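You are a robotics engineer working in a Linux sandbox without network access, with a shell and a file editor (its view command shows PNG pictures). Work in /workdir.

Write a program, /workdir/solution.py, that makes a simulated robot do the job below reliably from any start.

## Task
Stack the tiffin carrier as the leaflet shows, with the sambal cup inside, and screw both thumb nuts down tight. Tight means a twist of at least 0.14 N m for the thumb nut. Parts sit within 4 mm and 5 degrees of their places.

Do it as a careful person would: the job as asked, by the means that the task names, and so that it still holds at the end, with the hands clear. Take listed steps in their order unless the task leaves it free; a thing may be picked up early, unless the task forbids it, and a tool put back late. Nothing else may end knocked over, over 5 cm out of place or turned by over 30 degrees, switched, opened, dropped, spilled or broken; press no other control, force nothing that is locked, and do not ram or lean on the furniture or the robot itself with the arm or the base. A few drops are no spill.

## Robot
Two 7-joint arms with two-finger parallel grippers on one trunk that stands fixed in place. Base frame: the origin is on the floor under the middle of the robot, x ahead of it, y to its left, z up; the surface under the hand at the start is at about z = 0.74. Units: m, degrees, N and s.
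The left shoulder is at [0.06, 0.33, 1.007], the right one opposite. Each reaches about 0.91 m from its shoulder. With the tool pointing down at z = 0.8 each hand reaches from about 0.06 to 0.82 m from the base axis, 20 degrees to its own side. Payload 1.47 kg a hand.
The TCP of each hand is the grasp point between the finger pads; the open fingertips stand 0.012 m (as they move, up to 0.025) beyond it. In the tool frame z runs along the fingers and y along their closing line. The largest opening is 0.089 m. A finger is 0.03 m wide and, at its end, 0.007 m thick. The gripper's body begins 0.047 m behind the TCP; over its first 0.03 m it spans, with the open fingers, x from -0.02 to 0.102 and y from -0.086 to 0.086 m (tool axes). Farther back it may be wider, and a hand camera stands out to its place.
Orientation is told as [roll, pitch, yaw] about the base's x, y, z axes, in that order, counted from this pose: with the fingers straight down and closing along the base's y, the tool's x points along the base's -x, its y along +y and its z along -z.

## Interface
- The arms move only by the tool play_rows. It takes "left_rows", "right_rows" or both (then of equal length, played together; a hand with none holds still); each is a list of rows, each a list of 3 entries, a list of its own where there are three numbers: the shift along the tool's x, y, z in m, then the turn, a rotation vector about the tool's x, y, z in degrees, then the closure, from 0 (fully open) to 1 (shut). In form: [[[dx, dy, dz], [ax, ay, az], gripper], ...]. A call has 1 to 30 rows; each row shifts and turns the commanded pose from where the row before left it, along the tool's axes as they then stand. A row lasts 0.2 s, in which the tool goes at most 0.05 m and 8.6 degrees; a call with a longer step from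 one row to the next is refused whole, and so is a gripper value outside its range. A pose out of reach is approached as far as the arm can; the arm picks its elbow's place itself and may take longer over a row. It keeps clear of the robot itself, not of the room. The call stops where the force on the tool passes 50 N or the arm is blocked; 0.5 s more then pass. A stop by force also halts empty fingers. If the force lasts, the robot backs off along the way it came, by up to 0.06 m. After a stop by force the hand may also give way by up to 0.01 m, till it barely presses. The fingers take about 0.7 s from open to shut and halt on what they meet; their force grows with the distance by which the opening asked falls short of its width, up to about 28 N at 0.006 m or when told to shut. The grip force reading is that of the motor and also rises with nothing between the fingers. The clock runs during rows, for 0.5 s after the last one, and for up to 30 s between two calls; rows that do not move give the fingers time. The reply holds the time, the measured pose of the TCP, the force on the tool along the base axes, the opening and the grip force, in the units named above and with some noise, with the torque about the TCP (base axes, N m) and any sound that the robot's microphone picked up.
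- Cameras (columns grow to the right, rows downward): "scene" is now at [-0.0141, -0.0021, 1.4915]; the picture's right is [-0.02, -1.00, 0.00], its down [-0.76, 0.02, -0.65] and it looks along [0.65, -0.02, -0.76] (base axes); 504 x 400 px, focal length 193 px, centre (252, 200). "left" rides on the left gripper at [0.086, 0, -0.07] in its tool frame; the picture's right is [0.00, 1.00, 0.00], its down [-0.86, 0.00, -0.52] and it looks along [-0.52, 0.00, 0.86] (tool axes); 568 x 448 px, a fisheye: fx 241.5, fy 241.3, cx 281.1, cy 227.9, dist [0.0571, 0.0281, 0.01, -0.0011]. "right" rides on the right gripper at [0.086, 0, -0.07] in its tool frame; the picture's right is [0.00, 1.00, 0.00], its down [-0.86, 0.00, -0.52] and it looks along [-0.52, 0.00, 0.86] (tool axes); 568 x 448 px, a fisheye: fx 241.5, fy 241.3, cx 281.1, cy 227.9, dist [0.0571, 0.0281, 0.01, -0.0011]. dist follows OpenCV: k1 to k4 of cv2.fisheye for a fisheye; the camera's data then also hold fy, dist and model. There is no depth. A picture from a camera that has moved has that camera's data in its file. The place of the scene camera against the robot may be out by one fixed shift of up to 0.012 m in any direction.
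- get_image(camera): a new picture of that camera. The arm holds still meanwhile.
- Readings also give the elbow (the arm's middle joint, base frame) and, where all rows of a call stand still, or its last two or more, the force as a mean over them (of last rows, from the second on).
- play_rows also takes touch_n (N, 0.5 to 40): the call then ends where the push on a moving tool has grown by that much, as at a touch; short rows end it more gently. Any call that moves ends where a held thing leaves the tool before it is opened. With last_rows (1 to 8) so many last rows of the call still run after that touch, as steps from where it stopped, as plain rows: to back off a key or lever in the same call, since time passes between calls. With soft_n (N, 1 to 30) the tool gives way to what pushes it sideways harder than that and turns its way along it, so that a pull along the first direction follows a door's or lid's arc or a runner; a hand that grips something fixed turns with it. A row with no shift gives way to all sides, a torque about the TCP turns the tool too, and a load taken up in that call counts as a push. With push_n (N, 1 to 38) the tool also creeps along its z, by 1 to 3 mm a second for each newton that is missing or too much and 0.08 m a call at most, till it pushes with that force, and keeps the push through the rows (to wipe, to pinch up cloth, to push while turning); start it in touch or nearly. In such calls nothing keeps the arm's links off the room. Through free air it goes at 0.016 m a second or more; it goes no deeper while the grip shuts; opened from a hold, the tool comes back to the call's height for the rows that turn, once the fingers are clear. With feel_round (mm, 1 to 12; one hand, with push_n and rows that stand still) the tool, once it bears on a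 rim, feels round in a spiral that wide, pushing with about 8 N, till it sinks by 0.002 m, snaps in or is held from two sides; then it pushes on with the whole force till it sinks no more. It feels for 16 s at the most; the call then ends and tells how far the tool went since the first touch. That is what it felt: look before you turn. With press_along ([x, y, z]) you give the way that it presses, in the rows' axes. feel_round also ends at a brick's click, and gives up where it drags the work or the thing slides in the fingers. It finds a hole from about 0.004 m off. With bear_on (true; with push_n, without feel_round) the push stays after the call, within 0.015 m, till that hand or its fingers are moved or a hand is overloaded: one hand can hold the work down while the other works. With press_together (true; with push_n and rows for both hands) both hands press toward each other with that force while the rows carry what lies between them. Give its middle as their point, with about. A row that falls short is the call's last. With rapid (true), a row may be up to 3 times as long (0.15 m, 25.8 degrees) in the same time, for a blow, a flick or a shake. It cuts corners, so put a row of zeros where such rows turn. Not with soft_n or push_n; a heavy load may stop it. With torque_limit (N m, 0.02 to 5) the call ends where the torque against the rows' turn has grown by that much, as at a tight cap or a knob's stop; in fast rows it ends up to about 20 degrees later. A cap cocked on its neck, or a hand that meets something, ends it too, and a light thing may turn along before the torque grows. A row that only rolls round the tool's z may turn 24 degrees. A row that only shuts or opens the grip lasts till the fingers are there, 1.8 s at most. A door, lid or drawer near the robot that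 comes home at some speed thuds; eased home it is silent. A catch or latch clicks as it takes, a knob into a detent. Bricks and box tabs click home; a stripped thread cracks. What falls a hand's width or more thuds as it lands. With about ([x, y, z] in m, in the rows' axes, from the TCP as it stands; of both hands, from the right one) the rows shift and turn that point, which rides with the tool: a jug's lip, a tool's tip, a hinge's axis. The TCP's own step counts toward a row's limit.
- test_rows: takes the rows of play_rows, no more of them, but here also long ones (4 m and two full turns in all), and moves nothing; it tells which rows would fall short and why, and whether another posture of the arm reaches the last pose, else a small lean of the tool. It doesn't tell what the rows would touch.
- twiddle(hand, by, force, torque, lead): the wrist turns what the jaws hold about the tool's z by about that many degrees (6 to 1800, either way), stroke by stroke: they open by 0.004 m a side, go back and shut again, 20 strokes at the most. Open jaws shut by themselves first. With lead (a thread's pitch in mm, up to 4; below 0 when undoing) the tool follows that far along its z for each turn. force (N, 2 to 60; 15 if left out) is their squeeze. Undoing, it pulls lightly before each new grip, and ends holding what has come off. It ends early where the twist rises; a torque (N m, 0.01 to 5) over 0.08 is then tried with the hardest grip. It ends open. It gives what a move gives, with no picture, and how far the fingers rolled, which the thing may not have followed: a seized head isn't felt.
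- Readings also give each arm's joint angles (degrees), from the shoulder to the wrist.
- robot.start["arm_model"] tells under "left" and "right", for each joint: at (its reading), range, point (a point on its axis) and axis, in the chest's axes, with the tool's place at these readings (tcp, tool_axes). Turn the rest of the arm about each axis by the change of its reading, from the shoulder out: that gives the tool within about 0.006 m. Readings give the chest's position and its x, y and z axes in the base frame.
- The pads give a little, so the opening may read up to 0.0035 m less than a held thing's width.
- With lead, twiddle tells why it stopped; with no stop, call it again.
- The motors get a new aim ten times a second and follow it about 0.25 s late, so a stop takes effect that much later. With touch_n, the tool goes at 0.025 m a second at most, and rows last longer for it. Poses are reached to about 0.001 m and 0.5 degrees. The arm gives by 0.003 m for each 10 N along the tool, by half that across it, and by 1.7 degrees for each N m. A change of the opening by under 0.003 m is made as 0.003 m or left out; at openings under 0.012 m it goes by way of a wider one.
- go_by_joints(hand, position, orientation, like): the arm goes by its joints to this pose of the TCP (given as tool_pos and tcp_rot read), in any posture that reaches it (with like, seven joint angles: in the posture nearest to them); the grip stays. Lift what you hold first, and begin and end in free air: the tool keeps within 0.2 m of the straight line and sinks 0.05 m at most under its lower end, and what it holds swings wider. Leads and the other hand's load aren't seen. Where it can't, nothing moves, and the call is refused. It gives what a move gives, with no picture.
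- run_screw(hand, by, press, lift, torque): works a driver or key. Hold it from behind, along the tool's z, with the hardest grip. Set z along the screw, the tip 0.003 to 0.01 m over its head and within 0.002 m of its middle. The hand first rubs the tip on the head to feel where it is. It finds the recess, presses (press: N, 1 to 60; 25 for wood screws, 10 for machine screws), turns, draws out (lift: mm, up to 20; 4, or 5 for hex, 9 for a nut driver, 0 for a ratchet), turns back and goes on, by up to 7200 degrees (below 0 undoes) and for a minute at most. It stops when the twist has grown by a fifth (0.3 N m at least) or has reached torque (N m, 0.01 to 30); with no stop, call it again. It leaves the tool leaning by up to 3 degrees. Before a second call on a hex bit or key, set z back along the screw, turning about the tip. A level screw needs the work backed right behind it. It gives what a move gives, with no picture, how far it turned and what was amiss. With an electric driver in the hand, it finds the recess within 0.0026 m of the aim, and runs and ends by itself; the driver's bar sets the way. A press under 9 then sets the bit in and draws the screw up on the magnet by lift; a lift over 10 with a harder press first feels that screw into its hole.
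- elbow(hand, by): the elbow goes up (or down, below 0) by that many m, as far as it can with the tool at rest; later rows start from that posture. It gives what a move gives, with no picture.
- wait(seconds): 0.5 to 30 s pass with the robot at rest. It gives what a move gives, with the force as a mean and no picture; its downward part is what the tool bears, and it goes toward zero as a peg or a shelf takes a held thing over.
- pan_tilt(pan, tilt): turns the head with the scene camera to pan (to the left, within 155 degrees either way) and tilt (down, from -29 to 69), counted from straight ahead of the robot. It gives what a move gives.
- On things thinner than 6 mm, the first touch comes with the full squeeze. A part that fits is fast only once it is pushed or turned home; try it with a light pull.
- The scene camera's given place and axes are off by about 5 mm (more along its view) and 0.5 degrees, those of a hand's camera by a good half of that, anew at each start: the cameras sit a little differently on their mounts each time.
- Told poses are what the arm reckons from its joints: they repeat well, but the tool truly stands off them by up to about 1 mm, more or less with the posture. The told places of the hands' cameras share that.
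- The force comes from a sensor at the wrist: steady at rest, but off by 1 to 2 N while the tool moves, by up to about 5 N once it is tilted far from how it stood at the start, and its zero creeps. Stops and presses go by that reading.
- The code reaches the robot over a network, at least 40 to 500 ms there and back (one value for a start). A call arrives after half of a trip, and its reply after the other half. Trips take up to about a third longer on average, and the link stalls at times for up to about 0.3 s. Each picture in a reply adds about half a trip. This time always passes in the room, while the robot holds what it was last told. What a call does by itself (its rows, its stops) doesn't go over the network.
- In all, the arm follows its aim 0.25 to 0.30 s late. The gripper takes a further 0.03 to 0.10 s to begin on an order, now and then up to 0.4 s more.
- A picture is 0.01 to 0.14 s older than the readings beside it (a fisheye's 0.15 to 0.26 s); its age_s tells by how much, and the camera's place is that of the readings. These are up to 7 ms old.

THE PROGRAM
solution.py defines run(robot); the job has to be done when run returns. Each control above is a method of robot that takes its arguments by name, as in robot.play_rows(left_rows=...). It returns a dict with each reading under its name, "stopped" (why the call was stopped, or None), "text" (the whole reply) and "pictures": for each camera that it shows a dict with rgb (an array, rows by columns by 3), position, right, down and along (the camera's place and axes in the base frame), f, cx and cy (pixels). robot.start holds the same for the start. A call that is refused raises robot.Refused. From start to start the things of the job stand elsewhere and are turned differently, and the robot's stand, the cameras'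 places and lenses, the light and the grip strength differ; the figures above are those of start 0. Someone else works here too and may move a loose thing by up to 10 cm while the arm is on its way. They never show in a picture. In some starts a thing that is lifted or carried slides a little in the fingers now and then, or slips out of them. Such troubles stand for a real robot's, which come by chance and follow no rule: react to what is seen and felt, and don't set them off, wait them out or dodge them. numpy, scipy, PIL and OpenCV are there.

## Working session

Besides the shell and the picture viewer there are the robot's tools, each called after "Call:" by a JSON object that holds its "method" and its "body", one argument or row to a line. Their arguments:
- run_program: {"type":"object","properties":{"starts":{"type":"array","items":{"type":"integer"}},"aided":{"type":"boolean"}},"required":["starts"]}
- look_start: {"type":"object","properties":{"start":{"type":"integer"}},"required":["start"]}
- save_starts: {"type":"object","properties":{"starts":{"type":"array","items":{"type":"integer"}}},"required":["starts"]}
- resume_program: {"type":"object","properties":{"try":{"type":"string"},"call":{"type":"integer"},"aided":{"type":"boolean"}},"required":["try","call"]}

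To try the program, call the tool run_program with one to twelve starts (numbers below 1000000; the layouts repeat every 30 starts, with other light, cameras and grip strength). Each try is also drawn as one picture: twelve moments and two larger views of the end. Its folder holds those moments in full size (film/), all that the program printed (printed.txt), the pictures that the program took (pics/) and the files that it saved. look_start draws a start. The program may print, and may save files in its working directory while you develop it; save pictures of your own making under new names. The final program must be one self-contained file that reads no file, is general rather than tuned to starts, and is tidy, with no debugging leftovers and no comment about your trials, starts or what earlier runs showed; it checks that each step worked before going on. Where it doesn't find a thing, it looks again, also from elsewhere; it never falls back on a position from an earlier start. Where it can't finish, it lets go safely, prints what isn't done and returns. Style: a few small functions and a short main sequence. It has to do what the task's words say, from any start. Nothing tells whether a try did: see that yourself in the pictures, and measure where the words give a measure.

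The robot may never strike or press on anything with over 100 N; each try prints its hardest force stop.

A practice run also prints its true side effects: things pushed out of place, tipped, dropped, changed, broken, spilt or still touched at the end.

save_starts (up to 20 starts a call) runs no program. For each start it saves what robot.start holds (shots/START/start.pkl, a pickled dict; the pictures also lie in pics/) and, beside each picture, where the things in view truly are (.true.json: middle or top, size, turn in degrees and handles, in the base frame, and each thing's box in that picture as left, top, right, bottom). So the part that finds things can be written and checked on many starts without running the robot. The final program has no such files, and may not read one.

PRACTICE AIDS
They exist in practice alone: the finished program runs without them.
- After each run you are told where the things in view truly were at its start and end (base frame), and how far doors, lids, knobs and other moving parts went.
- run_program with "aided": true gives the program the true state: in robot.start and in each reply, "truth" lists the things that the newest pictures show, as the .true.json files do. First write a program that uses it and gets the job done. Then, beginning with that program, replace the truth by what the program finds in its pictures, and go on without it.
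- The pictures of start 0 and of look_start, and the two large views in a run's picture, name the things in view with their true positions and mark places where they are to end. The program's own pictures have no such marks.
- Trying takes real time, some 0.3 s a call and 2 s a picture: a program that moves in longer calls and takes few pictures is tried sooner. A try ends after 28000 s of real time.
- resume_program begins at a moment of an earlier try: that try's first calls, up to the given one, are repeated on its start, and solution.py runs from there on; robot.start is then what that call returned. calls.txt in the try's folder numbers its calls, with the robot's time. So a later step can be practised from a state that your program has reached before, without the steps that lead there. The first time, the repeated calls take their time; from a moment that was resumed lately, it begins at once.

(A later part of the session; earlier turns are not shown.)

View /workdir/view/m0.png

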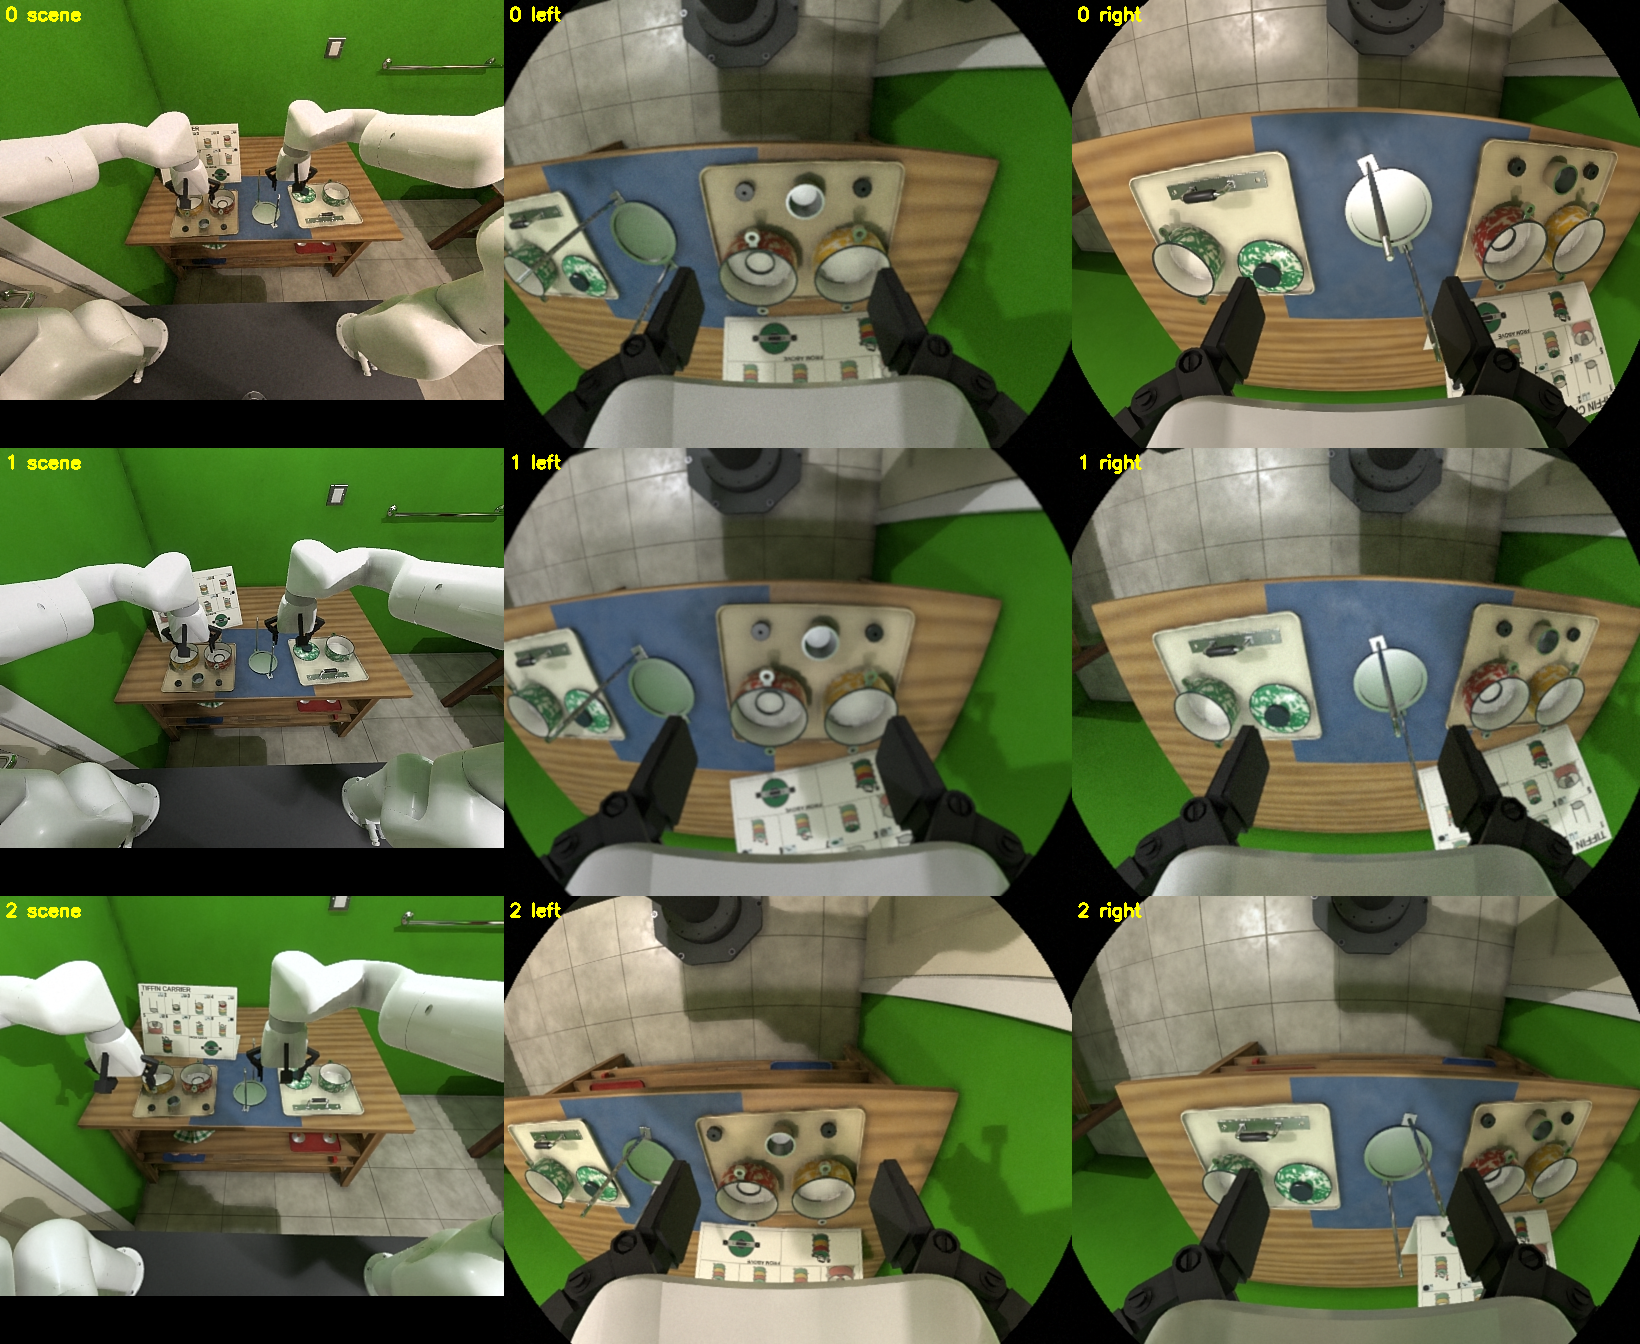

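View /workdir/view/m2.png

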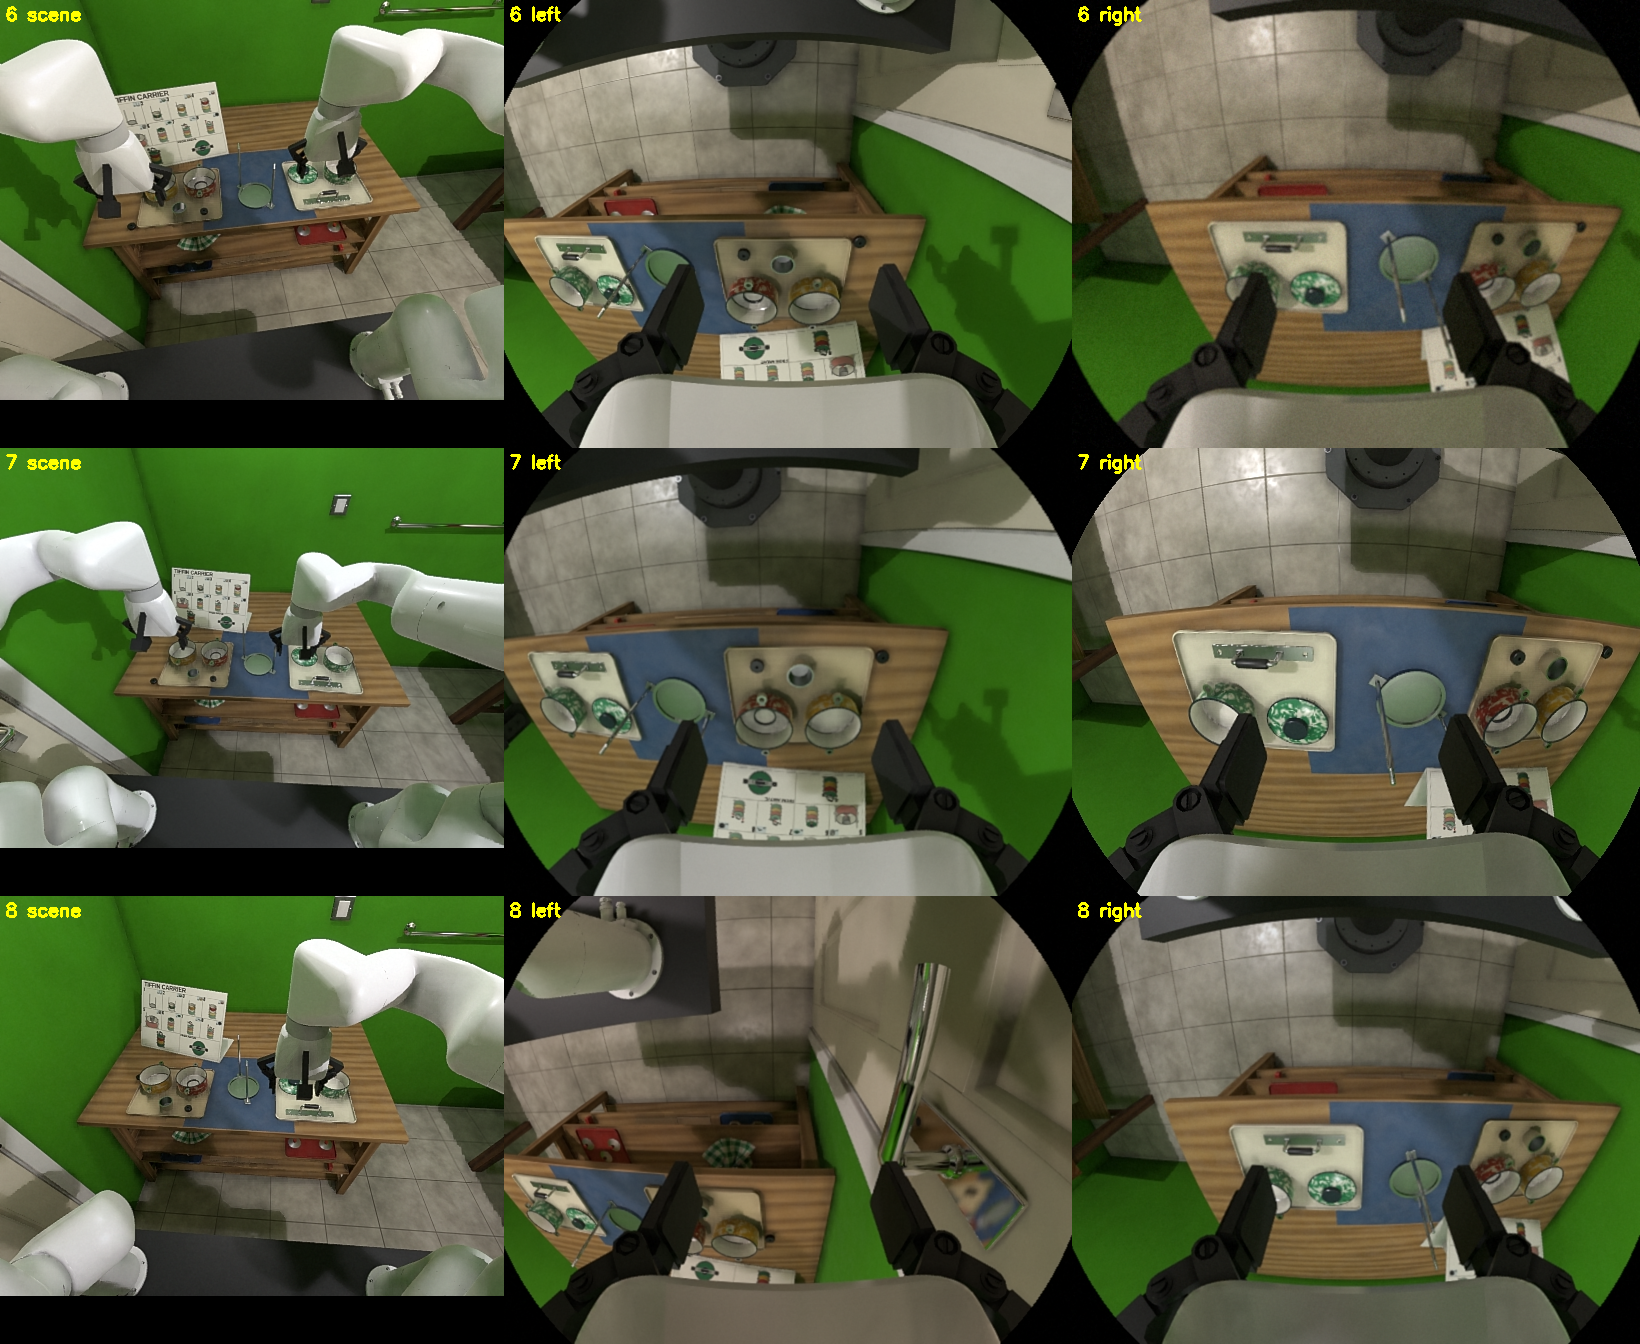

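```bash
cd /workdir; python3 - <<'E'
import json,pickle
for s in range(30):
    th={}
    for c in ['scene','left','right']:
        for t in json.load(open(f'/workdir/shots/{s}/pics/000_{c}.true.json'))['things']:
            th[(t['name'],tuple(t['centre']))]=t
    print(s,' | '.join(f"{t['name'].replace('tiffin ','').replace('carrying ','').replace('carrier ','').replace('thumb ','').replace('sambal ','')[:6]} {t['centre'][0]:.2f},{t['centre'][1]:.2f},{t['foot_top_z'][0]:.3f},{t['yaw']:.0f}" for k,t in sorted(th.items())))
E
```

```text
0 beige  0.56,0.21,0.740,-88 | frame 0.55,-0.08,0.740,-154 | handle 0.51,-0.35,0.744,-85 | cream  0.60,-0.36,0.740,-85 | green  0.64,-0.42,0.744,5 | red ti 0.60,0.14,0.744,2 | cup 0.48,0.20,0.744,-178 | nut 0.46,0.29,0.744,-178 | nut 0.47,0.12,0.744,-178 | lid 0.67,-0.28,0.744,-176 | yellow 0.59,0.28,0.744,2
1 beige  0.57,0.21,0.740,-90 | frame 0.59,-0.07,0.740,20 | handle 0.50,-0.34,0.744,-86 | cream  0.60,-0.35,0.740,-86 | green  0.63,-0.42,0.744,4 | red ti 0.60,0.14,0.744,0 | cup 0.48,0.21,0.744,180 | nut 0.47,0.13,0.744,180 | nut 0.47,0.30,0.744,180 | lid 0.65,-0.28,0.744,-176 | yellow 0.60,0.29,0.744,0
2 beige  0.68,0.31,0.740,-87 | frame 0.67,0.02,0.740,170 | handle 0.60,-0.23,0.744,-87 | cream  0.69,-0.25,0.740,-87 | green  0.73,-0.32,0.744,3 | red ti 0.72,0.24,0.744,3 | cup 0.59,0.30,0.744,-177 | nut 0.58,0.39,0.744,-177 | nut 0.58,0.18,0.744,31 | lid 0.74,-0.17,0.744,-177 | yellow 0.71,0.39,0.744,3
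3 beige  0.68,0.22,0.740,-89 | frame 0.65,-0.06,0.740,133 | handle 0.60,-0.32,0.744,-94 | cream  0.70,-0.35,0.740,-94 | green  0.72,-0.41,0.744,-4 | red ti 0.71,0.14,0.744,1 | cup 0.59,0.22,0.744,-179 | nut 0.58,0.30,0.744,-179 | nut 0.58,0.13,0.744,-179 | lid 0.76,-0.27,0.744,176 | yellow 0.71,0.29,0.744,1
4 beige  0.62,0.22,0.740,-92 | frame 0.70,-0.09,0.740,167 | handle 0.53,-0.32,0.744,-95 | cream  0.63,-0.35,0.740,-95 | green  0.65,-0.42,0.744,-5 | red ti 0.65,0.14,0.744,-2 | cup 0.54,0.22,0.744,178 | nut 0.52,0.14,0.744,178 | nut 0.53,0.30,0.744,178 | lid 0.69,-0.28,0.744,175 | yellow 0.66,0.29,0.744,-2
5 beige  0.62,0.27,0.740,-89 | frame 0.66,-0.01,0.740,-77 | handle 0.56,-0.29,0.744,-83 | green  0.69,-0.37,0.744,7 | red ti 0.66,0.20,0.744,1 | cup 0.54,0.27,0.744,-179 | nut 0.53,0.36,0.744,-179 | nut 0.54,0.14,0.744,-18 | lid 0.70,-0.22,0.744,-173 | yellow 0.66,0.35,0.744,1
6 frame 0.65,-0.11,0.740,-139 | handle 0.58,-0.38,0.744,-90 | green  0.71,-0.47,0.744,0 | red ti 0.71,0.10,0.744,0 | cup 0.59,0.17,0.744,180 | nut 0.56,0.34,0.740,-103 | nut 0.58,0.09,0.744,180 | lid 0.73,-0.33,0.744,180 | yellow 0.71,0.24,0.744,0
7 beige  0.63,0.27,0.740,-90 | frame 0.63,-0.01,0.740,59 | handle 0.53,-0.28,0.744,-93 | cream  0.63,-0.30,0.740,-93 | green  0.66,-0.37,0.744,-3 | red ti 0.67,0.20,0.744,0 | cup 0.55,0.27,0.744,180 | nut 0.52,0.44,0.740,-91 | nut 0.54,0.18,0.744,180 | lid 0.69,-0.23,0.744,177 | yellow 0.67,0.34,0.744,0Traceback (most recent call last):
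  File "<stdin>", line 7, in <module>
  File "<stdin>", line 7, in <genexpr>
KeyError: 'foot_top_z'
```

```bash
cd /workdir; python3 - <<'E'
import json,pickle
for s in range(8,30):
    th={}
    for c in ['scene','left','right']:
        for t in json.load(open(f'/workdir/shots/{s}/pics/000_{c}.true.json'))['things']:
            if 'foot_top_z' not in t: print('   ??',t); continue
            th[(t['name'],tuple(t['centre']))]=t
    print(s,' | '.join(f"{t['name'].replace('tiffin ','').replace('carrying ','').replace('carrier ','').replace('thumb ','').replace('sambal ','')[:5]} {t['centre'][0]:.2f},{t['centre'][1]:.2f},{t['yaw']:.0f}"+('' if t['foot_top_z'][0]==0.744 or 'frame' in t['name'] else f"!{t['foot_top_z'][0]}") for k,t in sorted(th.items()) if 'tray' not in t['name']))
E
```

```text
   ?? {'name': 'hall door lever', 'centre': [0.189, 0.722, 1.021], 'handles': [[0.158, 0.644, 1.022]], 'moves': 'turns', 'axis': [0.0, -1.0, 0.0], 'pivot': [0.228, 0.702, 1.02], 'now': -0.0, 'shut_open': [0.0, 40.0]}
   ?? {'name': 'hall door', 'centre': [-0.1, 0.722, 0.999], 'handles': [[0.172, 0.642, 0.978]], 'moves': 'turns', 'axis': [0.0, 0.0, -1.0], 'pivot': [-0.492, 0.698, 1.0], 'now': 0.0, 'shut_open': [0.0, 100.0], 'box': [0, 256, 79, 366]}
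   ?? {'name': 'hall door lever', 'centre': [0.189, 0.722, 1.021], 'handles': [[0.158, 0.644, 1.022]], 'moves': 'turns', 'axis': [0.0, -1.0, 0.0], 'pivot': [0.228, 0.702, 1.02], 'now': -0.0, 'shut_open': [0.0, 40.0], 'box': [362, 57, 461, 289]}
   ?? {'name': 'hall door', 'centre': [-0.1, 0.722, 0.999], 'handles': [[0.172, 0.642, 0.978]], 'moves': 'turns', 'axis': [0.0, 0.0, -1.0], 'pivot': [-0.492, 0.698, 1.0], 'now': 0.0, 'shut_open': [0.0, 100.0], 'box': [298, -84, 536, 539]}
   ?? {'name': 'hall door lever', 'centre': [0.189, 0.722, 1.021], 'handles': [[0.158, 0.644, 1.022]], 'moves': 'turns', 'axis': [0.0, -1.0, 0.0], 'pivot': [0.228, 0.702, 1.02], 'now': -0.0, 'shut_open': [0.0, 40.0]}
   ?? {'name': 'hall door', 'centre': [-0.1, 0.722, 0.999], 'handles': [[0.172, 0.642, 0.978]], 'moves': 'turns', 'axis': [0.0, 0.0, -1.0], 'pivot': [-0.492, 0.698, 1.0], 'now': 0.0, 'shut_open': [0.0, 100.0], 'box': [404, -34, 586, 140]}
8 frame 0.72,0.08,-164 | handl 0.60,-0.18,-90 | green 0.74,-0.28,12 | red t 0.71,0.29,0 | cup 0.59,0.37,-180 | nut 0.58,0.28,180 | nut 0.75,0.54,69!0.74 | lid 0.75,-0.12,-180 | yello 0.71,0.45,0
   ?? {'name': 'hall door lever', 'centre': [0.189, 0.622, 1.021], 'handles': [[0.158, 0.544, 1.022]], 'moves': 'turns', 'axis': [0.0, -1.0, 0.0], 'pivot': [0.228, 0.602, 1.02], 'now': -0.0, 'shut_open': [0.0, 40.0], 'box': [0, 254, 45, 310]}
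   ?? {'name': 'hall door lever', 'centre': [0.189, 0.622, 1.021], 'handles': [[0.158, 0.544, 1.022]], 'moves': 'turns', 'axis': [0.0, -1.0, 0.0], 'pivot': [0.228, 0.602, 1.02], 'now': -0.0, 'shut_open': [0.0, 40.0]}
   ?? {'name': 'hall door lever', 'centre': [0.189, 0.622, 1.021], 'handles': [[0.158, 0.544, 1.022]], 'moves': 'turns', 'axis': [0.0, -1.0, 0.0], 'pivot': [0.228, 0.602, 1.02], 'now': -0.0, 'shut_open': [0.0, 40.0]}
9 frame 0.69,-0.02,84 | handl 0.58,-0.28,-90 | green 0.71,-0.37,0 | red t 0.70,0.20,-4 | cup 0.59,0.28,176 | nut 0.56,0.18,-29 | nut 0.58,0.36,176 | lid 0.73,-0.23,180 | yello 0.71,0.35,-4
10 frame 0.67,0.02,180 | handl 0.55,-0.22,-95 | green 0.67,-0.32,-5 | red t 0.65,0.23,2 | cup 0.53,0.30,-178 | nut 0.52,0.39,-178 | nut 0.52,0.22,-178 | lid 0.70,-0.18,175 | yello 0.65,0.38,2
11 frame 0.73,0.02,-96 | handl 0.58,-0.25,-85 | green 0.71,-0.33,5 | red t 0.71,0.24,3 | cup 0.59,0.31,-177 | nut 0.58,0.23,-177 | nut 0.70,0.48,-177!0.74 | lid 0.72,-0.18,-175 | yello 0.70,0.39,3
12 frame 0.61,-0.06,57 | handl 0.53,-0.38,101 | green 0.66,-0.42,1 | red t 0.67,0.14,0 | cup 0.55,0.22,180 | nut 0.49,0.39,-70!0.74 | nut 0.52,0.09,-19 | lid 0.69,-0.28,-179 | yello 0.67,0.29,0
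13 frame 0.67,-0.01,-86 | handl 0.59,-0.27,-93 | green 0.71,-0.36,-3 | red t 0.71,0.19,3 | cup 0.59,0.26,-177 | nut 0.58,0.34,-177 | nut 0.59,0.17,-177 | lid 0.74,-0.22,177 | yello 0.71,0.34,3
14 frame 0.70,-0.10,-177 | handl 0.61,-0.34,-88 | green 0.74,-0.42,2 | red t 0.71,0.14,0 | cup 0.59,0.22,180 | nut 0.58,0.14,180 | nut 0.58,0.30,180 | lid 0.76,-0.28,-178 | yello 0.71,0.29,0
15 frame 0.67,-0.07,-174 | handl 0.55,-0.33,-91 | green 0.68,-0.41,-1 | red t 0.67,0.14,2 | cup 0.54,0.21,-178 | nut 0.54,0.12,-178 | nut 0.57,0.39,-60!0.74 | lid 0.70,-0.27,179 | yello 0.66,0.29,2
16 frame 0.60,0.10,103 | handl 0.54,-0.18,-90 | green 0.66,-0.27,0 | red t 0.66,0.30,-2 | cup 0.54,0.38,178 | nut 0.53,0.46,178 | nut 0.54,0.26,175 | lid 0.69,-0.12,180 | yello 0.66,0.45,-2
   ?? {'name': 'hall door lever', 'centre': [0.189, 0.622, 1.021], 'handles': [[0.158, 0.544, 1.022]], 'moves': 'turns', 'axis': [0.0, -1.0, 0.0], 'pivot': [0.228, 0.602, 1.02], 'now': -0.0, 'shut_open': [0.0, 40.0], 'box': [0, 280, 4, 292]}
   ?? {'name': 'hall door lever', 'centre': [0.189, 0.622, 1.021], 'handles': [[0.158, 0.544, 1.022]], 'moves': 'turns', 'axis': [0.0, -1.0, 0.0], 'pivot': [0.228, 0.602, 1.02], 'now': -0.0, 'shut_open': [0.0, 40.0]}
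   ?? {'name': 'hall door lever', 'centre': [0.189, 0.622, 1.021], 'handles': [[0.158, 0.544, 1.022]], 'moves': 'turns', 'axis': [0.0, -1.0, 0.0], 'pivot': [0.228, 0.602, 1.02], 'now': -0.0, 'shut_open': [0.0, 40.0]}
17 frame 0.65,-0.03,-25 | handl 0.60,-0.27,-91 | green 0.73,-0.36,-1 | red t 0.70,0.19,-5 | cup 0.58,0.28,175 | nut 0.54,0.15,0 | nut 0.58,0.36,175 | lid 0.76,-0.22,179 | yello 0.71,0.34,-5
18 frame 0.60,0.08,154 | handl 0.54,-0.18,-90 | green 0.66,-0.27,0 | red t 0.67,0.29,7 | cup 0.54,0.35,-173 | nut 0.52,0.43,-173 | nut 0.54,0.26,-173 | lid 0.69,-0.12,180 | yello 0.65,0.44,7
19 frame 0.59,0.01,-98 | handl 0.48,-0.23,-90 | green 0.61,-0.32,0 | red t 0.61,0.23,1 | cup 0.49,0.31,-179 | nut 0.48,0.39,-179 | nut 0.48,0.22,-179 | lid 0.64,-0.17,180 | yello 0.61,0.38,1
20 frame 0.61,0.08,148 | handl 0.54,-0.19,-89 | green 0.66,-0.27,1 | red t 0.67,0.30,0 | cup 0.56,0.37,180 | nut 0.54,0.29,180 | nut 0.55,0.46,180 | lid 0.68,-0.13,-179 | yello 0.68,0.45,0
21 frame 0.76,-0.01,131 | handl 0.64,-0.28,-90 | green 0.76,-0.37,0 | red t 0.75,0.20,-3 | cup 0.64,0.28,177 | nut 0.60,0.15,79 | nut 0.63,0.36,177 | lid 0.76,-0.23,-91 | yello 0.76,0.35,-3
22 frame 0.65,0.01,-22 | handl 0.54,-0.23,-90 | green 0.67,-0.32,0 | red t 0.67,0.24,5 | cup 0.55,0.31,-175 | nut 0.53,0.39,-175 | nut 0.55,0.22,-175 | lid 0.69,-0.18,180 | yello 0.66,0.39,5
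23 frame 0.67,0.01,176 | handl 0.56,-0.24,-88 | green 0.69,-0.32,2 | red t 0.67,0.23,4 | cup 0.55,0.30,-176 | nut 0.53,0.38,-176 | nut 0.54,0.21,-176 | lid 0.71,-0.17,-178 | yello 0.66,0.38,4
24 frame 0.63,0.07,98 | handl 0.55,-0.24,87 | green 0.67,-0.27,0 | red t 0.67,0.29,0 | cup 0.55,0.37,180 | nut 0.53,0.24,-98 | nut 0.58,0.54,39!0.74 | lid 0.70,-0.13,-180 | yello 0.67,0.45,0
25 frame 0.61,-0.01,161 | handl 0.54,-0.28,-90 | green 0.66,-0.37,0 | red t 0.67,0.20,2 | cup 0.55,0.27,-178 | nut 0.53,0.15,-175 | nut 0.54,0.35,-178 | lid 0.69,-0.23,180 | yello 0.67,0.35,2
26 frame 0.61,-0.06,-180 | handl 0.54,-0.35,-80 | green 0.68,-0.42,10 | red t 0.67,0.15,-1 | cup 0.55,0.23,179 | nut 0.54,0.10,-151 | nut 0.54,0.31,179 | lid 0.68,-0.28,-170 | yello 0.67,0.30,-1
27 frame 0.62,0.00,-90 | handl 0.49,-0.28,-87 | green 0.62,-0.37,3 | red t 0.62,0.19,1 | cup 0.50,0.26,-179 | nut 0.50,0.14,-162 | nut 0.61,0.44,-160!0.74 | lid 0.64,-0.22,-177 | yello 0.62,0.34,1
28 frame 0.56,-0.12,-80 | handl 0.50,-0.39,-88 | green 0.63,-0.47,2 | red t 0.61,0.10,0 | cup 0.49,0.17,180 | nut 0.50,0.04,-90 | nut 0.64,0.34,12!0.74 | leafl 0.85,0.14,-84!0.74 | lid 0.65,-0.33,-178 | yello 0.61,0.24,0
29 frame 0.65,0.01,160 | handl 0.54,-0.28,-90 | green 0.66,-0.37,0 | red t 0.65,0.20,-1 | cup 0.53,0.28,179 | nut 0.52,0.17,120 | nut 0.52,0.36,179 | lid 0.69,-0.23,180 | yello 0.65,0.35,-1
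```

```bash
cd /workdir; cat > dev/base.py <<'E'
import numpy as np, cv2, pickle
from scipy.spatial.transform import Rotation as Rot
R0=np.diag([-1.,1.,-1.])
def rot(roll=0,pitch=0,yaw=0): return Rot.from_euler('xyz',[roll,pitch,yaw],degrees=True).as_matrix()@R0
class Bot:
    def __init__(s,robot):
        s.r=robot; s.last=robot.start; s.grip={'left':0.,'right':0.}; s.log=[]
    def pose(s,h): return np.array(s.last[h+'_tool_pos']),rot(*s.last[h+'_tcp_rot'])
    def rows(s,h,p,R,step=0.04,ang=8,start=None):
        p0,Ra=start or s.pose(h)
        rv=Rot.from_matrix(Ra.T@R).as_rotvec(degrees=True); d=np.array(p)-p0
        n=int(max(1,np.ceil(np.linalg.norm(d)/step),np.ceil(np.linalg.norm(rv)/ang)))
        out=[]
        for i in range(n):
            Ri=Ra@Rot.from_rotvec(rv*i/n,degrees=True).as_matrix()
            out.append([list(map(float,Ri.T@d/n)),list(map(float,rv/n)),s.grip[h]])
        return out
    def play(s,h,rows,**k):
        for i in range(0,len(rows),30):
            s.last=s.r.play_rows(**{h+'_rows':rows[i:i+30]},**k)
            if s.last['stopped']: print('STOP',s.last['stopped']); break
        return s.last
    def move(s,h,p,R,step=0.04,**k):
        return s.play(h,s.rows(h,p,R,step),**k)
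    def pic(s,c,tag):
        r=s.r.get_image(camera=c); p=r['pictures'][c]
        s.log.append((tag,c,{k:v for k,v in r.items() if k!='pictures'},p)); pickle.dump(s.log,open('log.pkl','wb'))
        return p
    def show(s,h,tag=''):
        l=s.last; print(tag,l['time'],l[h+'_tool_pos'],l[h+'_tcp_rot'],'F',l[h+'_wrist_force'],'T',l[h+'_wrist_torque'],'o',l[h+'_opening'],l[h+'_gripper_force'],'J',l[h+'_joint angles'],l['stopped'])
E
cat > dev/e1.py <<'E'
def run(robot):
    b=Bot(robot)
    print(robot.start.get('truth'))
    b.move('right',[0.45,-0.35,1.05],rot()); b.show('right'); print(b.last['text']); print(b.last.keys())
    b.move('left',[0.66,0.2,1.0],rot(0,-30,0)); b.show('left'); b.pic('left','leaf1')
    b.move('left',[0.70,0.28,0.96],rot(0,-35,0)); b.show('left'); b.pic('left','leaf2')
    b.move('left',[0.70,0.14,0.96],rot(0,-35,0)); b.show('left'); b.pic('left','leaf3')
    b.move('left',[0.66,0.2,0.88],rot(0,-25,0)); b.show('left'); b.pic('left','leaf4')
    b.move('left',[0.60,0.135,0.87],rot(0,0,0)); b.show('left'); b.pic('left','red')
    b.move('left',[0.66,0.135,0.87],rot(0,15,0)); b.show('left'); b.pic('left','red2')
    b.move('left',[0.60,0.285,0.87],rot(0,0,0)); b.show('left'); b.pic('left','yellow')
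    b.move('left',[0.50,0.205,0.84],rot(0,0,0)); b.show('left'); b.pic('left','cup')
    b.move('left',[0.48,0.12,0.80],rot(0,0,0)); b.show('left'); b.pic('left','nut')
    b.move('left',[0.45,0.3,1.05],rot(0,0,0)); b.show('left')
    b.move('right',[0.53,-0.35,0.85],rot(0,0,0)); b.show('right'); b.pic('right','handle')
    b.move('right',[0.47,-0.35,0.80],rot(0,-25,0)); b.show('right'); b.pic('right','handle2')
    b.move('right',[0.53,-0.35,0.88],rot(0,0,0))
    b.move('right',[0.66,-0.28,0.85],rot(0,0,0)); b.show('right'); b.pic('right','lid')
    b.move('right',[0.64,-0.42,0.87],rot(0,0,0)); b.show('right'); b.pic('right','green')
    b.move('right',[0.55,-0.3,1.02],rot(0,0,0));
    b.move('right',[0.57,-0.076,1.02],rot(0,0,0)); b.show('right'); b.pic('right','frame')
    b.move('right',[0.40,-0.076,1.02],rot(0,-20,0));
    b.move('right',[0.42,-0.076,0.9],rot(0,-35,0)); b.show('right'); b.pic('right','frame2')
    b.move('right',[0.40,-0.076,1.02],rot(0,-20,0));
    b.move('right',[0.45,-0.4,1.05],rot(0,0,0));
    b.pic('scene','scene')
E
cat dev/base.py dev/e1.py > solution.py
```

```text
(no output)
```

Call:
{"method": "run_program", "body": {
  "starts": [0],
  "aided": true
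}}

```text
start 0: the program ran to its end; ended at 59 s after 38 calls; force stops 0; side effects: none; picture: runs/003_start0/film.png
truly, at the start (base frame, m): carrier frame middle [0.552, -0.076, 0.847], turned -154.0 degrees; green tiffin tin middle [0.639, -0.425, 0.773], turned 5.0 degrees; yellow tiffin tin middle [0.594, 0.285, 0.773], turned 2.0 degrees; red tiffin tin middle [0.601, 0.135, 0.773], turned 2.0 degrees; sambal cup middle [0.478, 0.205, 0.761], turned -178.0 degrees; tiffin lid middle [0.666, -0.279, 0.76], turned -176.0 degrees; carrying handle middle [0.507, -0.348, 0.769], turned -85.0 degrees; thumb nut middle [0.464, 0.29, 0.752], turned -178.0 degrees; thumb nut middle [0.471, 0.12, 0.752], turned -178.0 degrees; beige tray middle [0.563, 0.209, 0.747], turned -88.0 degrees; cream tray middle [0.604, -0.36, 0.747], turned -85.0 degrees
truly, at the end (base frame, m): carrier frame middle [0.552, -0.076, 0.847], turned -154.0 degrees; green tiffin tin middle [0.639, -0.425, 0.773], turned 5.0 degrees; yellow tiffin tin middle [0.594, 0.285, 0.773], turned 2.0 degrees; red tiffin tin middle [0.601, 0.135, 0.773], turned 2.0 degrees; sambal cup middle [0.478, 0.205, 0.761], turned -178.0 degrees; tiffin lid middle [0.666, -0.279, 0.76], turned -176.0 degrees; carrying handle middle [0.507, -0.348, 0.769], turned -85.0 degrees; thumb nut middle [0.464, 0.29, 0.752], turned -178.0 degrees; thumb nut middle [0.471, 0.12, 0.752], turned -178.0 degrees; beige tray middle [0.563, 0.209, 0.747], turned -88.0 degrees; cream tray middle [0.604, -0.36, 0.747], turned -85.0 degrees
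01, 0.1997, 1.0004] [0.0, -29.7, -0.1] F [0.1, 0.1, 0.7] T [-0.03, 0.06, -0.01] o 0.0887 0.0 J [31.9, 8.9, -19.1, 112.5, -7.6, 30.3, -160.7] None
 6.6 [0.7001, 0.2783, 0.9606] [-0.1, -35.2, -0.1] F [0.0, -0.8, 1.1] T [0.05, 0.08, 0.05] o 0.0887 0.1 J [20.5, 15.2, -16.1, 115.0, 2.8, 15.3, -176.3] None
 9.9 [0.7002, 0.1432, 0.9585] [0.0, -35.3, 0.2] F [0.5, 0.5, 0.5] T [-0.07, 0.1, -0.03] o 0.0887 0.1 J [32.8, 20.3, -16.8, 107.2, -14.7, 20.2, -148.8] None
 12.4 [0.6593, 0.2008, 0.8798] [0.2, -24.8, 0.1] F [-0.3, 0.1, -0.1] T [0.01, 0.0, 0.01] o 0.0887 0.0 J [22.9, 20.0, -10.4, 115.9, -6.9, 20.4, -160.0] None
 15.0 [0.6005, 0.1336, 0.8711] [0.0, -0.1, -0.1] F [-0.1, -0.1, 0.0] T [0.02, -0.02, 0.0] o 0.0887 0.1 J [24.7, 25.5, -5.5, 99.3, 2.8, 55.3, -162.0] None
 17.3 [0.6603, 0.1347, 0.8704] [-0.3, 15.0, -0.2] F [0.1, -0.2, 0.1] T [0.02, 0.03, -0.03] o 0.0887 0.0 J [17.8, 53.7, -3.1, 50.7, 6.7, 90.0, -165.4] None
 20.1 [0.5987, 0.2837, 0.8709] [0.1, 0.0, -0.3] F [0.0, -0.7, 0.1] T [0.08, 0.01, -0.01] o 0.0887 0.1 J [6.1, 19.3, -1.3, 108.5, 0.4, 52.2, -175.6] None
 23.5 [0.5007, 0.2054, 0.8389] [0.2, 0.1, 0.5] F [-0.1, 0.1, 0.1] T [-0.01, -0.02, 0.0] o 0.0887 0.2 J [12.8, 8.7, 3.0, 129.4, -0.9, 42.1, -163.0] None
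 25.8 [0.4801, 0.1193, 0.8003] [0.2, 0.1, -0.2] F [0.2, 0.0, 0.0] T [-0.03, 0.03, 0.0] o 0.0887 0.0 J [19.5, 15.4, 7.2, 128.0, -3.5, 36.9, -151.0] None
 29.2 [0.4492, 0.3016, 1.0489] [-0.3, -0.2, -0.1] F [0.0, 0.1, 0.0] T [-0.02, 0.0, 0.01] o 0.0887 0.0 J [8.1, -17.5, -3.5, 121.4, -0.8, 75.9, -175.1] None
 31.5 [0.5308, -0.3492, 0.8513] [0.0, 0.2, 0.0] F [0.0, 0.6, 0.3] T [-0.07, -0.02, 0.0] o 0.0887 0.0 J [115.1, -21.8, -114.7, 124.8, -26.5, 49.1, -163.1] None
 34.8 [0.4691, -0.3506, 0.7987] [0.1, -25.3, -0.1] F [-0.3, 0.2, 0.0] T [-0.01, -0.06, -0.02] o 0.0887 0.1 J [84.4, -30.5, -100.7, 150.3, -95.9, 19.6, -112.6] None
 39.2 [0.6597, -0.2802, 0.8491] [-0.3, 0.2, -0.1] F [0.0, -0.1, 0.0] T [0.03, -0.01, 0.0] o 0.0887 0.0 J [139.2, -53.9, -114.6, 89.1, -51.2, 71.2, -146.5] None
 41.8 [0.6398, -0.4196, 0.8709] [0.2, -0.2, 0.0] F [-0.2, 0.4, 0.1] T [-0.04, -0.03, 0.0] o 0.0887 0.0 J [121.5, -51.0, -111.2, 92.9, -49.5, 71.5, -160.0] None
 47.7 [0.5706, -0.076, 1.0209] [-0.1, 0.1, 0.0] F [-0.2, 0.0, 0.2] T [-0.01, -0.02, -0.01] o 0.0887 0.1 J [156.4, -38.1, -106.7, 82.1, -36.3, 86.3, -131.6] None
 53.1 [0.4197, -0.0765, 0.8994] [0.1, -34.5, -0.4] F [0.0, 0.0, -0.5] T [0.03, -0.05, -0.01] o 0.0887 0.0 J [95.4, -18.3, -53.5, 147.2, -72.1, 38.1, -82.0] None
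```

```bash
cd /workdir; ls runs/003_start0 runs/003_start0/pics | head -80; head -c 4500 runs/003_start0/printed.txt | tail -c 2200; cat runs/003_start0/calls.txt | head -20
cat > dev/showlog.py <<'E'
import pickle,sys,cv2,numpy as np
L=pickle.load(open(sys.argv[1]+'/log.pkl','rb'))
tags=sys.argv[3].split(','); sc=float(sys.argv[4]) if len(sys.argv)>4 else 1.5
ims=[]
for t in tags:
    for tag,c,r,p in L:
        if tag==t:
            im=p['rgb'][:,:,::-1]
            if c!='scene': im=im[::-1,::-1]
            im=cv2.resize(im,(int(568*sc),int(448*sc)),interpolation=cv2.INTER_CUBIC)
            cv2.putText(im,tag,(5,20),0,0.6,(0,255,255),2); ims.append(im)
n=int(sys.argv[5]) if len(sys.argv)>5 else 2
while len(ims)%n: ims.append(ims[0]*0)
cv2.imwrite(sys.argv[2],np.vstack([np.hstack(ims[i:i+n]) for i in range(0,len(ims),n)]))
E
python3 dev/showlog.py runs/003_start0 view/a.png leaf1,leaf2,leaf3,leaf4 1.6
```

```text
runs/003_start0:
calls.txt
film
film.png
log.pkl
pics
printed.txt
solution.py

runs/003_start0/pics:
000_left.json
000_left.png
000_right.json
000_right.png
000_scene.json
000_scene.png
003_left.json
003_left.png
006_left.json
006_left.png
008_left.json
008_left.png
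011_left.json
011_left.png
013_left.json
013_left.png
015_left.json
015_left.png
018_left.json
018_left.png
021_left.json
021_left.png
023_left.json
023_left.png
027_right.json
027_right.png
030_right.json
030_right.png
033_right.json
033_right.png
036_right.json
036_right.png
040_right.json
040_right.png
044_right.json
044_right.png
048_scene.json
048_scene.png
3]
right_elbow: [0.0232, -0.374, 1.2991]
right joints allow a turn about the tool's z of: [360.0, 0.0]
chest position: [0.0001, 0.0, 1.0071]
chest axes: [[1.0, 0.0, 0.0], [0.0, 1.0, -0.0001], [0.0, 0.0001, 1.0]]
head pan, tilt: [-1.4, 49.2]
dict_keys(['stopped', 'text', 'time', 'left_tool_pos', 'left_tcp_rot', 'left_wrist_force', 'left_wrist_torque', 'left_opening', 'left_gripper_force', 'left_joint angles', 'left_elbow', 'right_tool_pos', 'right_tcp_rot', 'right_wrist_force', 'right_wrist_torque', 'right_opening', 'right_gripper_force', 'right_joint angles', 'right_elbow', "right joints allow a turn about the tool's z of", 'chest position', 'chest axes', 'head pan, tilt', 'truth', 'pictures'])
 4.2 [0.6601, 0.1997, 1.0004] [0.0, -29.7, -0.1] F [0.1, 0.1, 0.7] T [-0.03, 0.06, -0.01] o 0.0887 0.0 J [31.9, 8.9, -19.1, 112.5, -7.6, 30.3, -160.7] None
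 6.6 [0.7001, 0.2783, 0.9606] [-0.1, -35.2, -0.1] F [0.0, -0.8, 1.1] T [0.05, 0.08, 0.05] o 0.0887 0.1 J [20.5, 15.2, -16.1, 115.0, 2.8, 15.3, -176.3] None
 9.9 [0.7002, 0.1432, 0.9585] [0.0, -35.3, 0.2] F [0.5, 0.5, 0.5] T [-0.07, 0.1, -0.03] o 0.0887 0.1 J [32.8, 20.3, -16.8, 107.2, -14.7, 20.2, -148.8] None
 12.4 [0.6593, 0.2008, 0.8798] [0.2, -24.8, 0.1] F [-0.3, 0.1, -0.1] T [0.01, 0.0, 0.01] o 0.0887 0.0 J [22.9, 20.0, -10.4, 115.9, -6.9, 20.4, -160.0] None
 15.0 [0.6005, 0.1336, 0.8711] [0.0, -0.1, -0.1] F [-0.1, -0.1, 0.0] T [0.02, -0.02, 0.0] o 0.0887 0.1 J [24.7, 25.5, -5.5, 99.3, 2.8, 55.3, -162.0] None
 17.3 [0.6603, 0.1347, 0.8704] [-0.3, 15.0, -0.2] F [0.1, -0.2, 0.1] T [0.02, 0.03, -0.03] o 0.0887 0.0 J [17.8, 53.7, -3.1, 50.7, 6.7, 90.0, -165.4] None
 20.1 [0.5987, 0.2837, 0.8709] [0.1, 0.0, -0.3] F [0.0, -0.7, 0.1] T [0.08, 0.01, -0.01] o 0.0887 0.1 J [6.1, 19.3, -1.3, 108.5, 0.4, 52.2, -175.6] None
 23.5 [0.5007, 0.2054, 0.8389] [0.2, 0.1, 0.5] F [-0.1, 0.1, 0.1] T [-0.01, -0.02, 0.0] o 0.0887 0.2 J [12.8, 8.7, 3.0, 129.4, -0.9, 42.1, -163.0] None
 25.8 [0.4801, 0.1193, 0.8003] [0.2, 0.1, -0.2] F [0.2, 0.0, 0.0] T [-0.03, 0.03, 0.0] o 0.0887 0.0 J [19.5, 15.4, 7.2, 128.0, -3.5, 36.9, -151.0] None
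 29.2 [0.4492, 0.3016, 1.0489] [-0.3, -0.2, -0.1] F [0.0, 0.1, 0.0] T [-0.02, 0.0, 0.01] o 0.0887 0.0 J [81 2.0 s play_rows
2 4.2 s play_rows
3 4.7 s get_image
4 6.6 s play_rows
5 7.1 s get_image
6 9.9 s play_rows
7 10.4 s get_image
8 12.4 s play_rows
9 12.9 s get_image
10 15.0 s play_rows
11 15.5 s get_image
12 17.3 s play_rows
13 17.8 s get_image
14 20.1 s play_rows
15 20.6 s get_image
16 23.5 s play_rows
17 23.9 s get_image
18 25.8 s play_rows
19 26.3 s get_image
20 29.2 s play_rows
```

View /workdir/view/a.png

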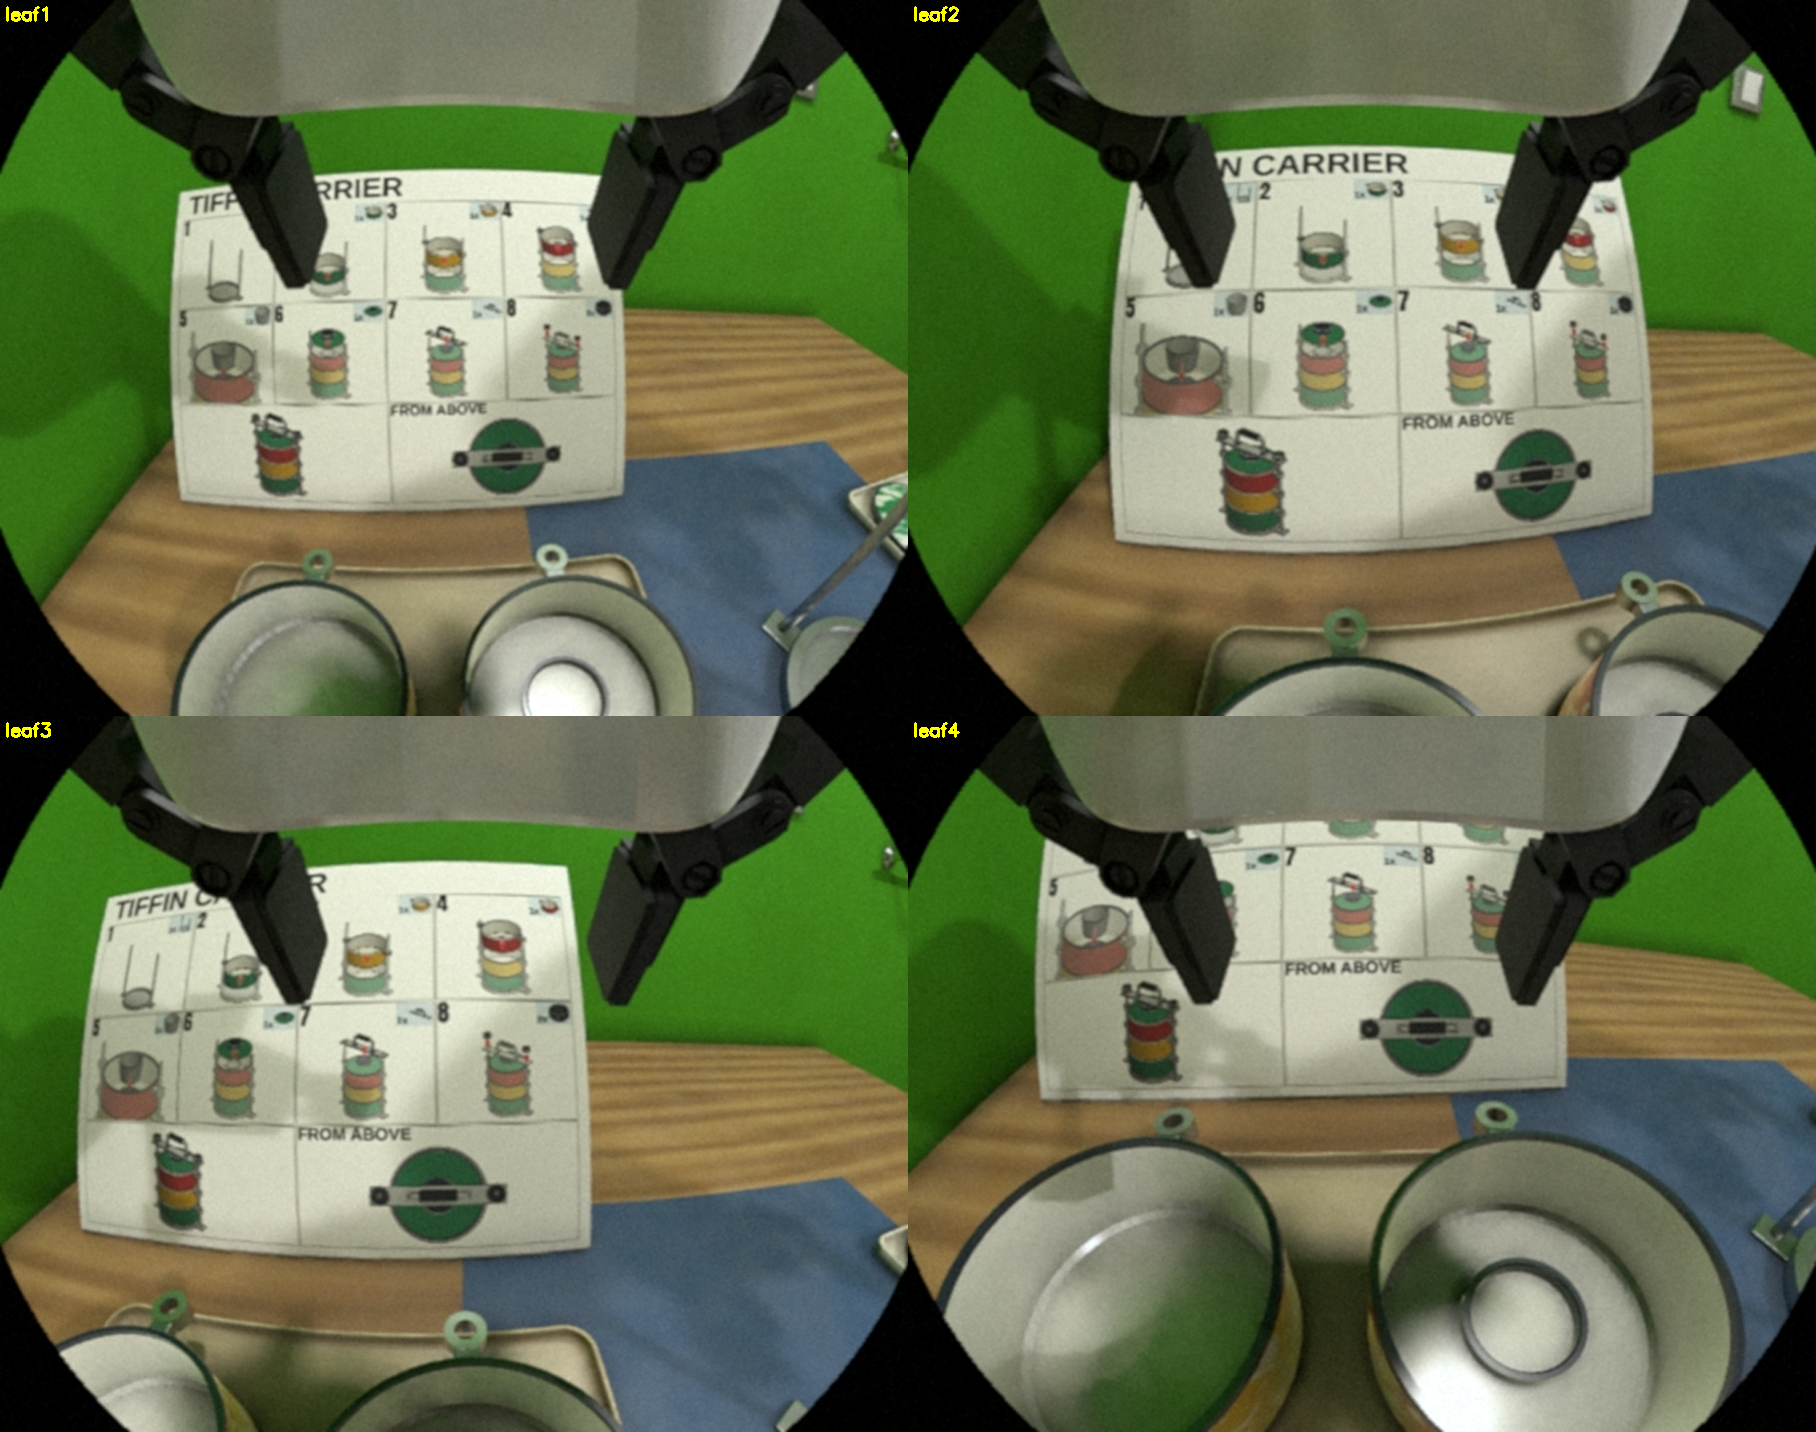

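```bash
cd /workdir; python3 dev/showlog.py runs/003_start0 view/a.png red,red2,cup,nut 1.4; python3 dev/showlog.py runs/003_start0 view/b.png handle,handle2,lid,green,frame,frame2 1.4
```

```text
(no output)
```

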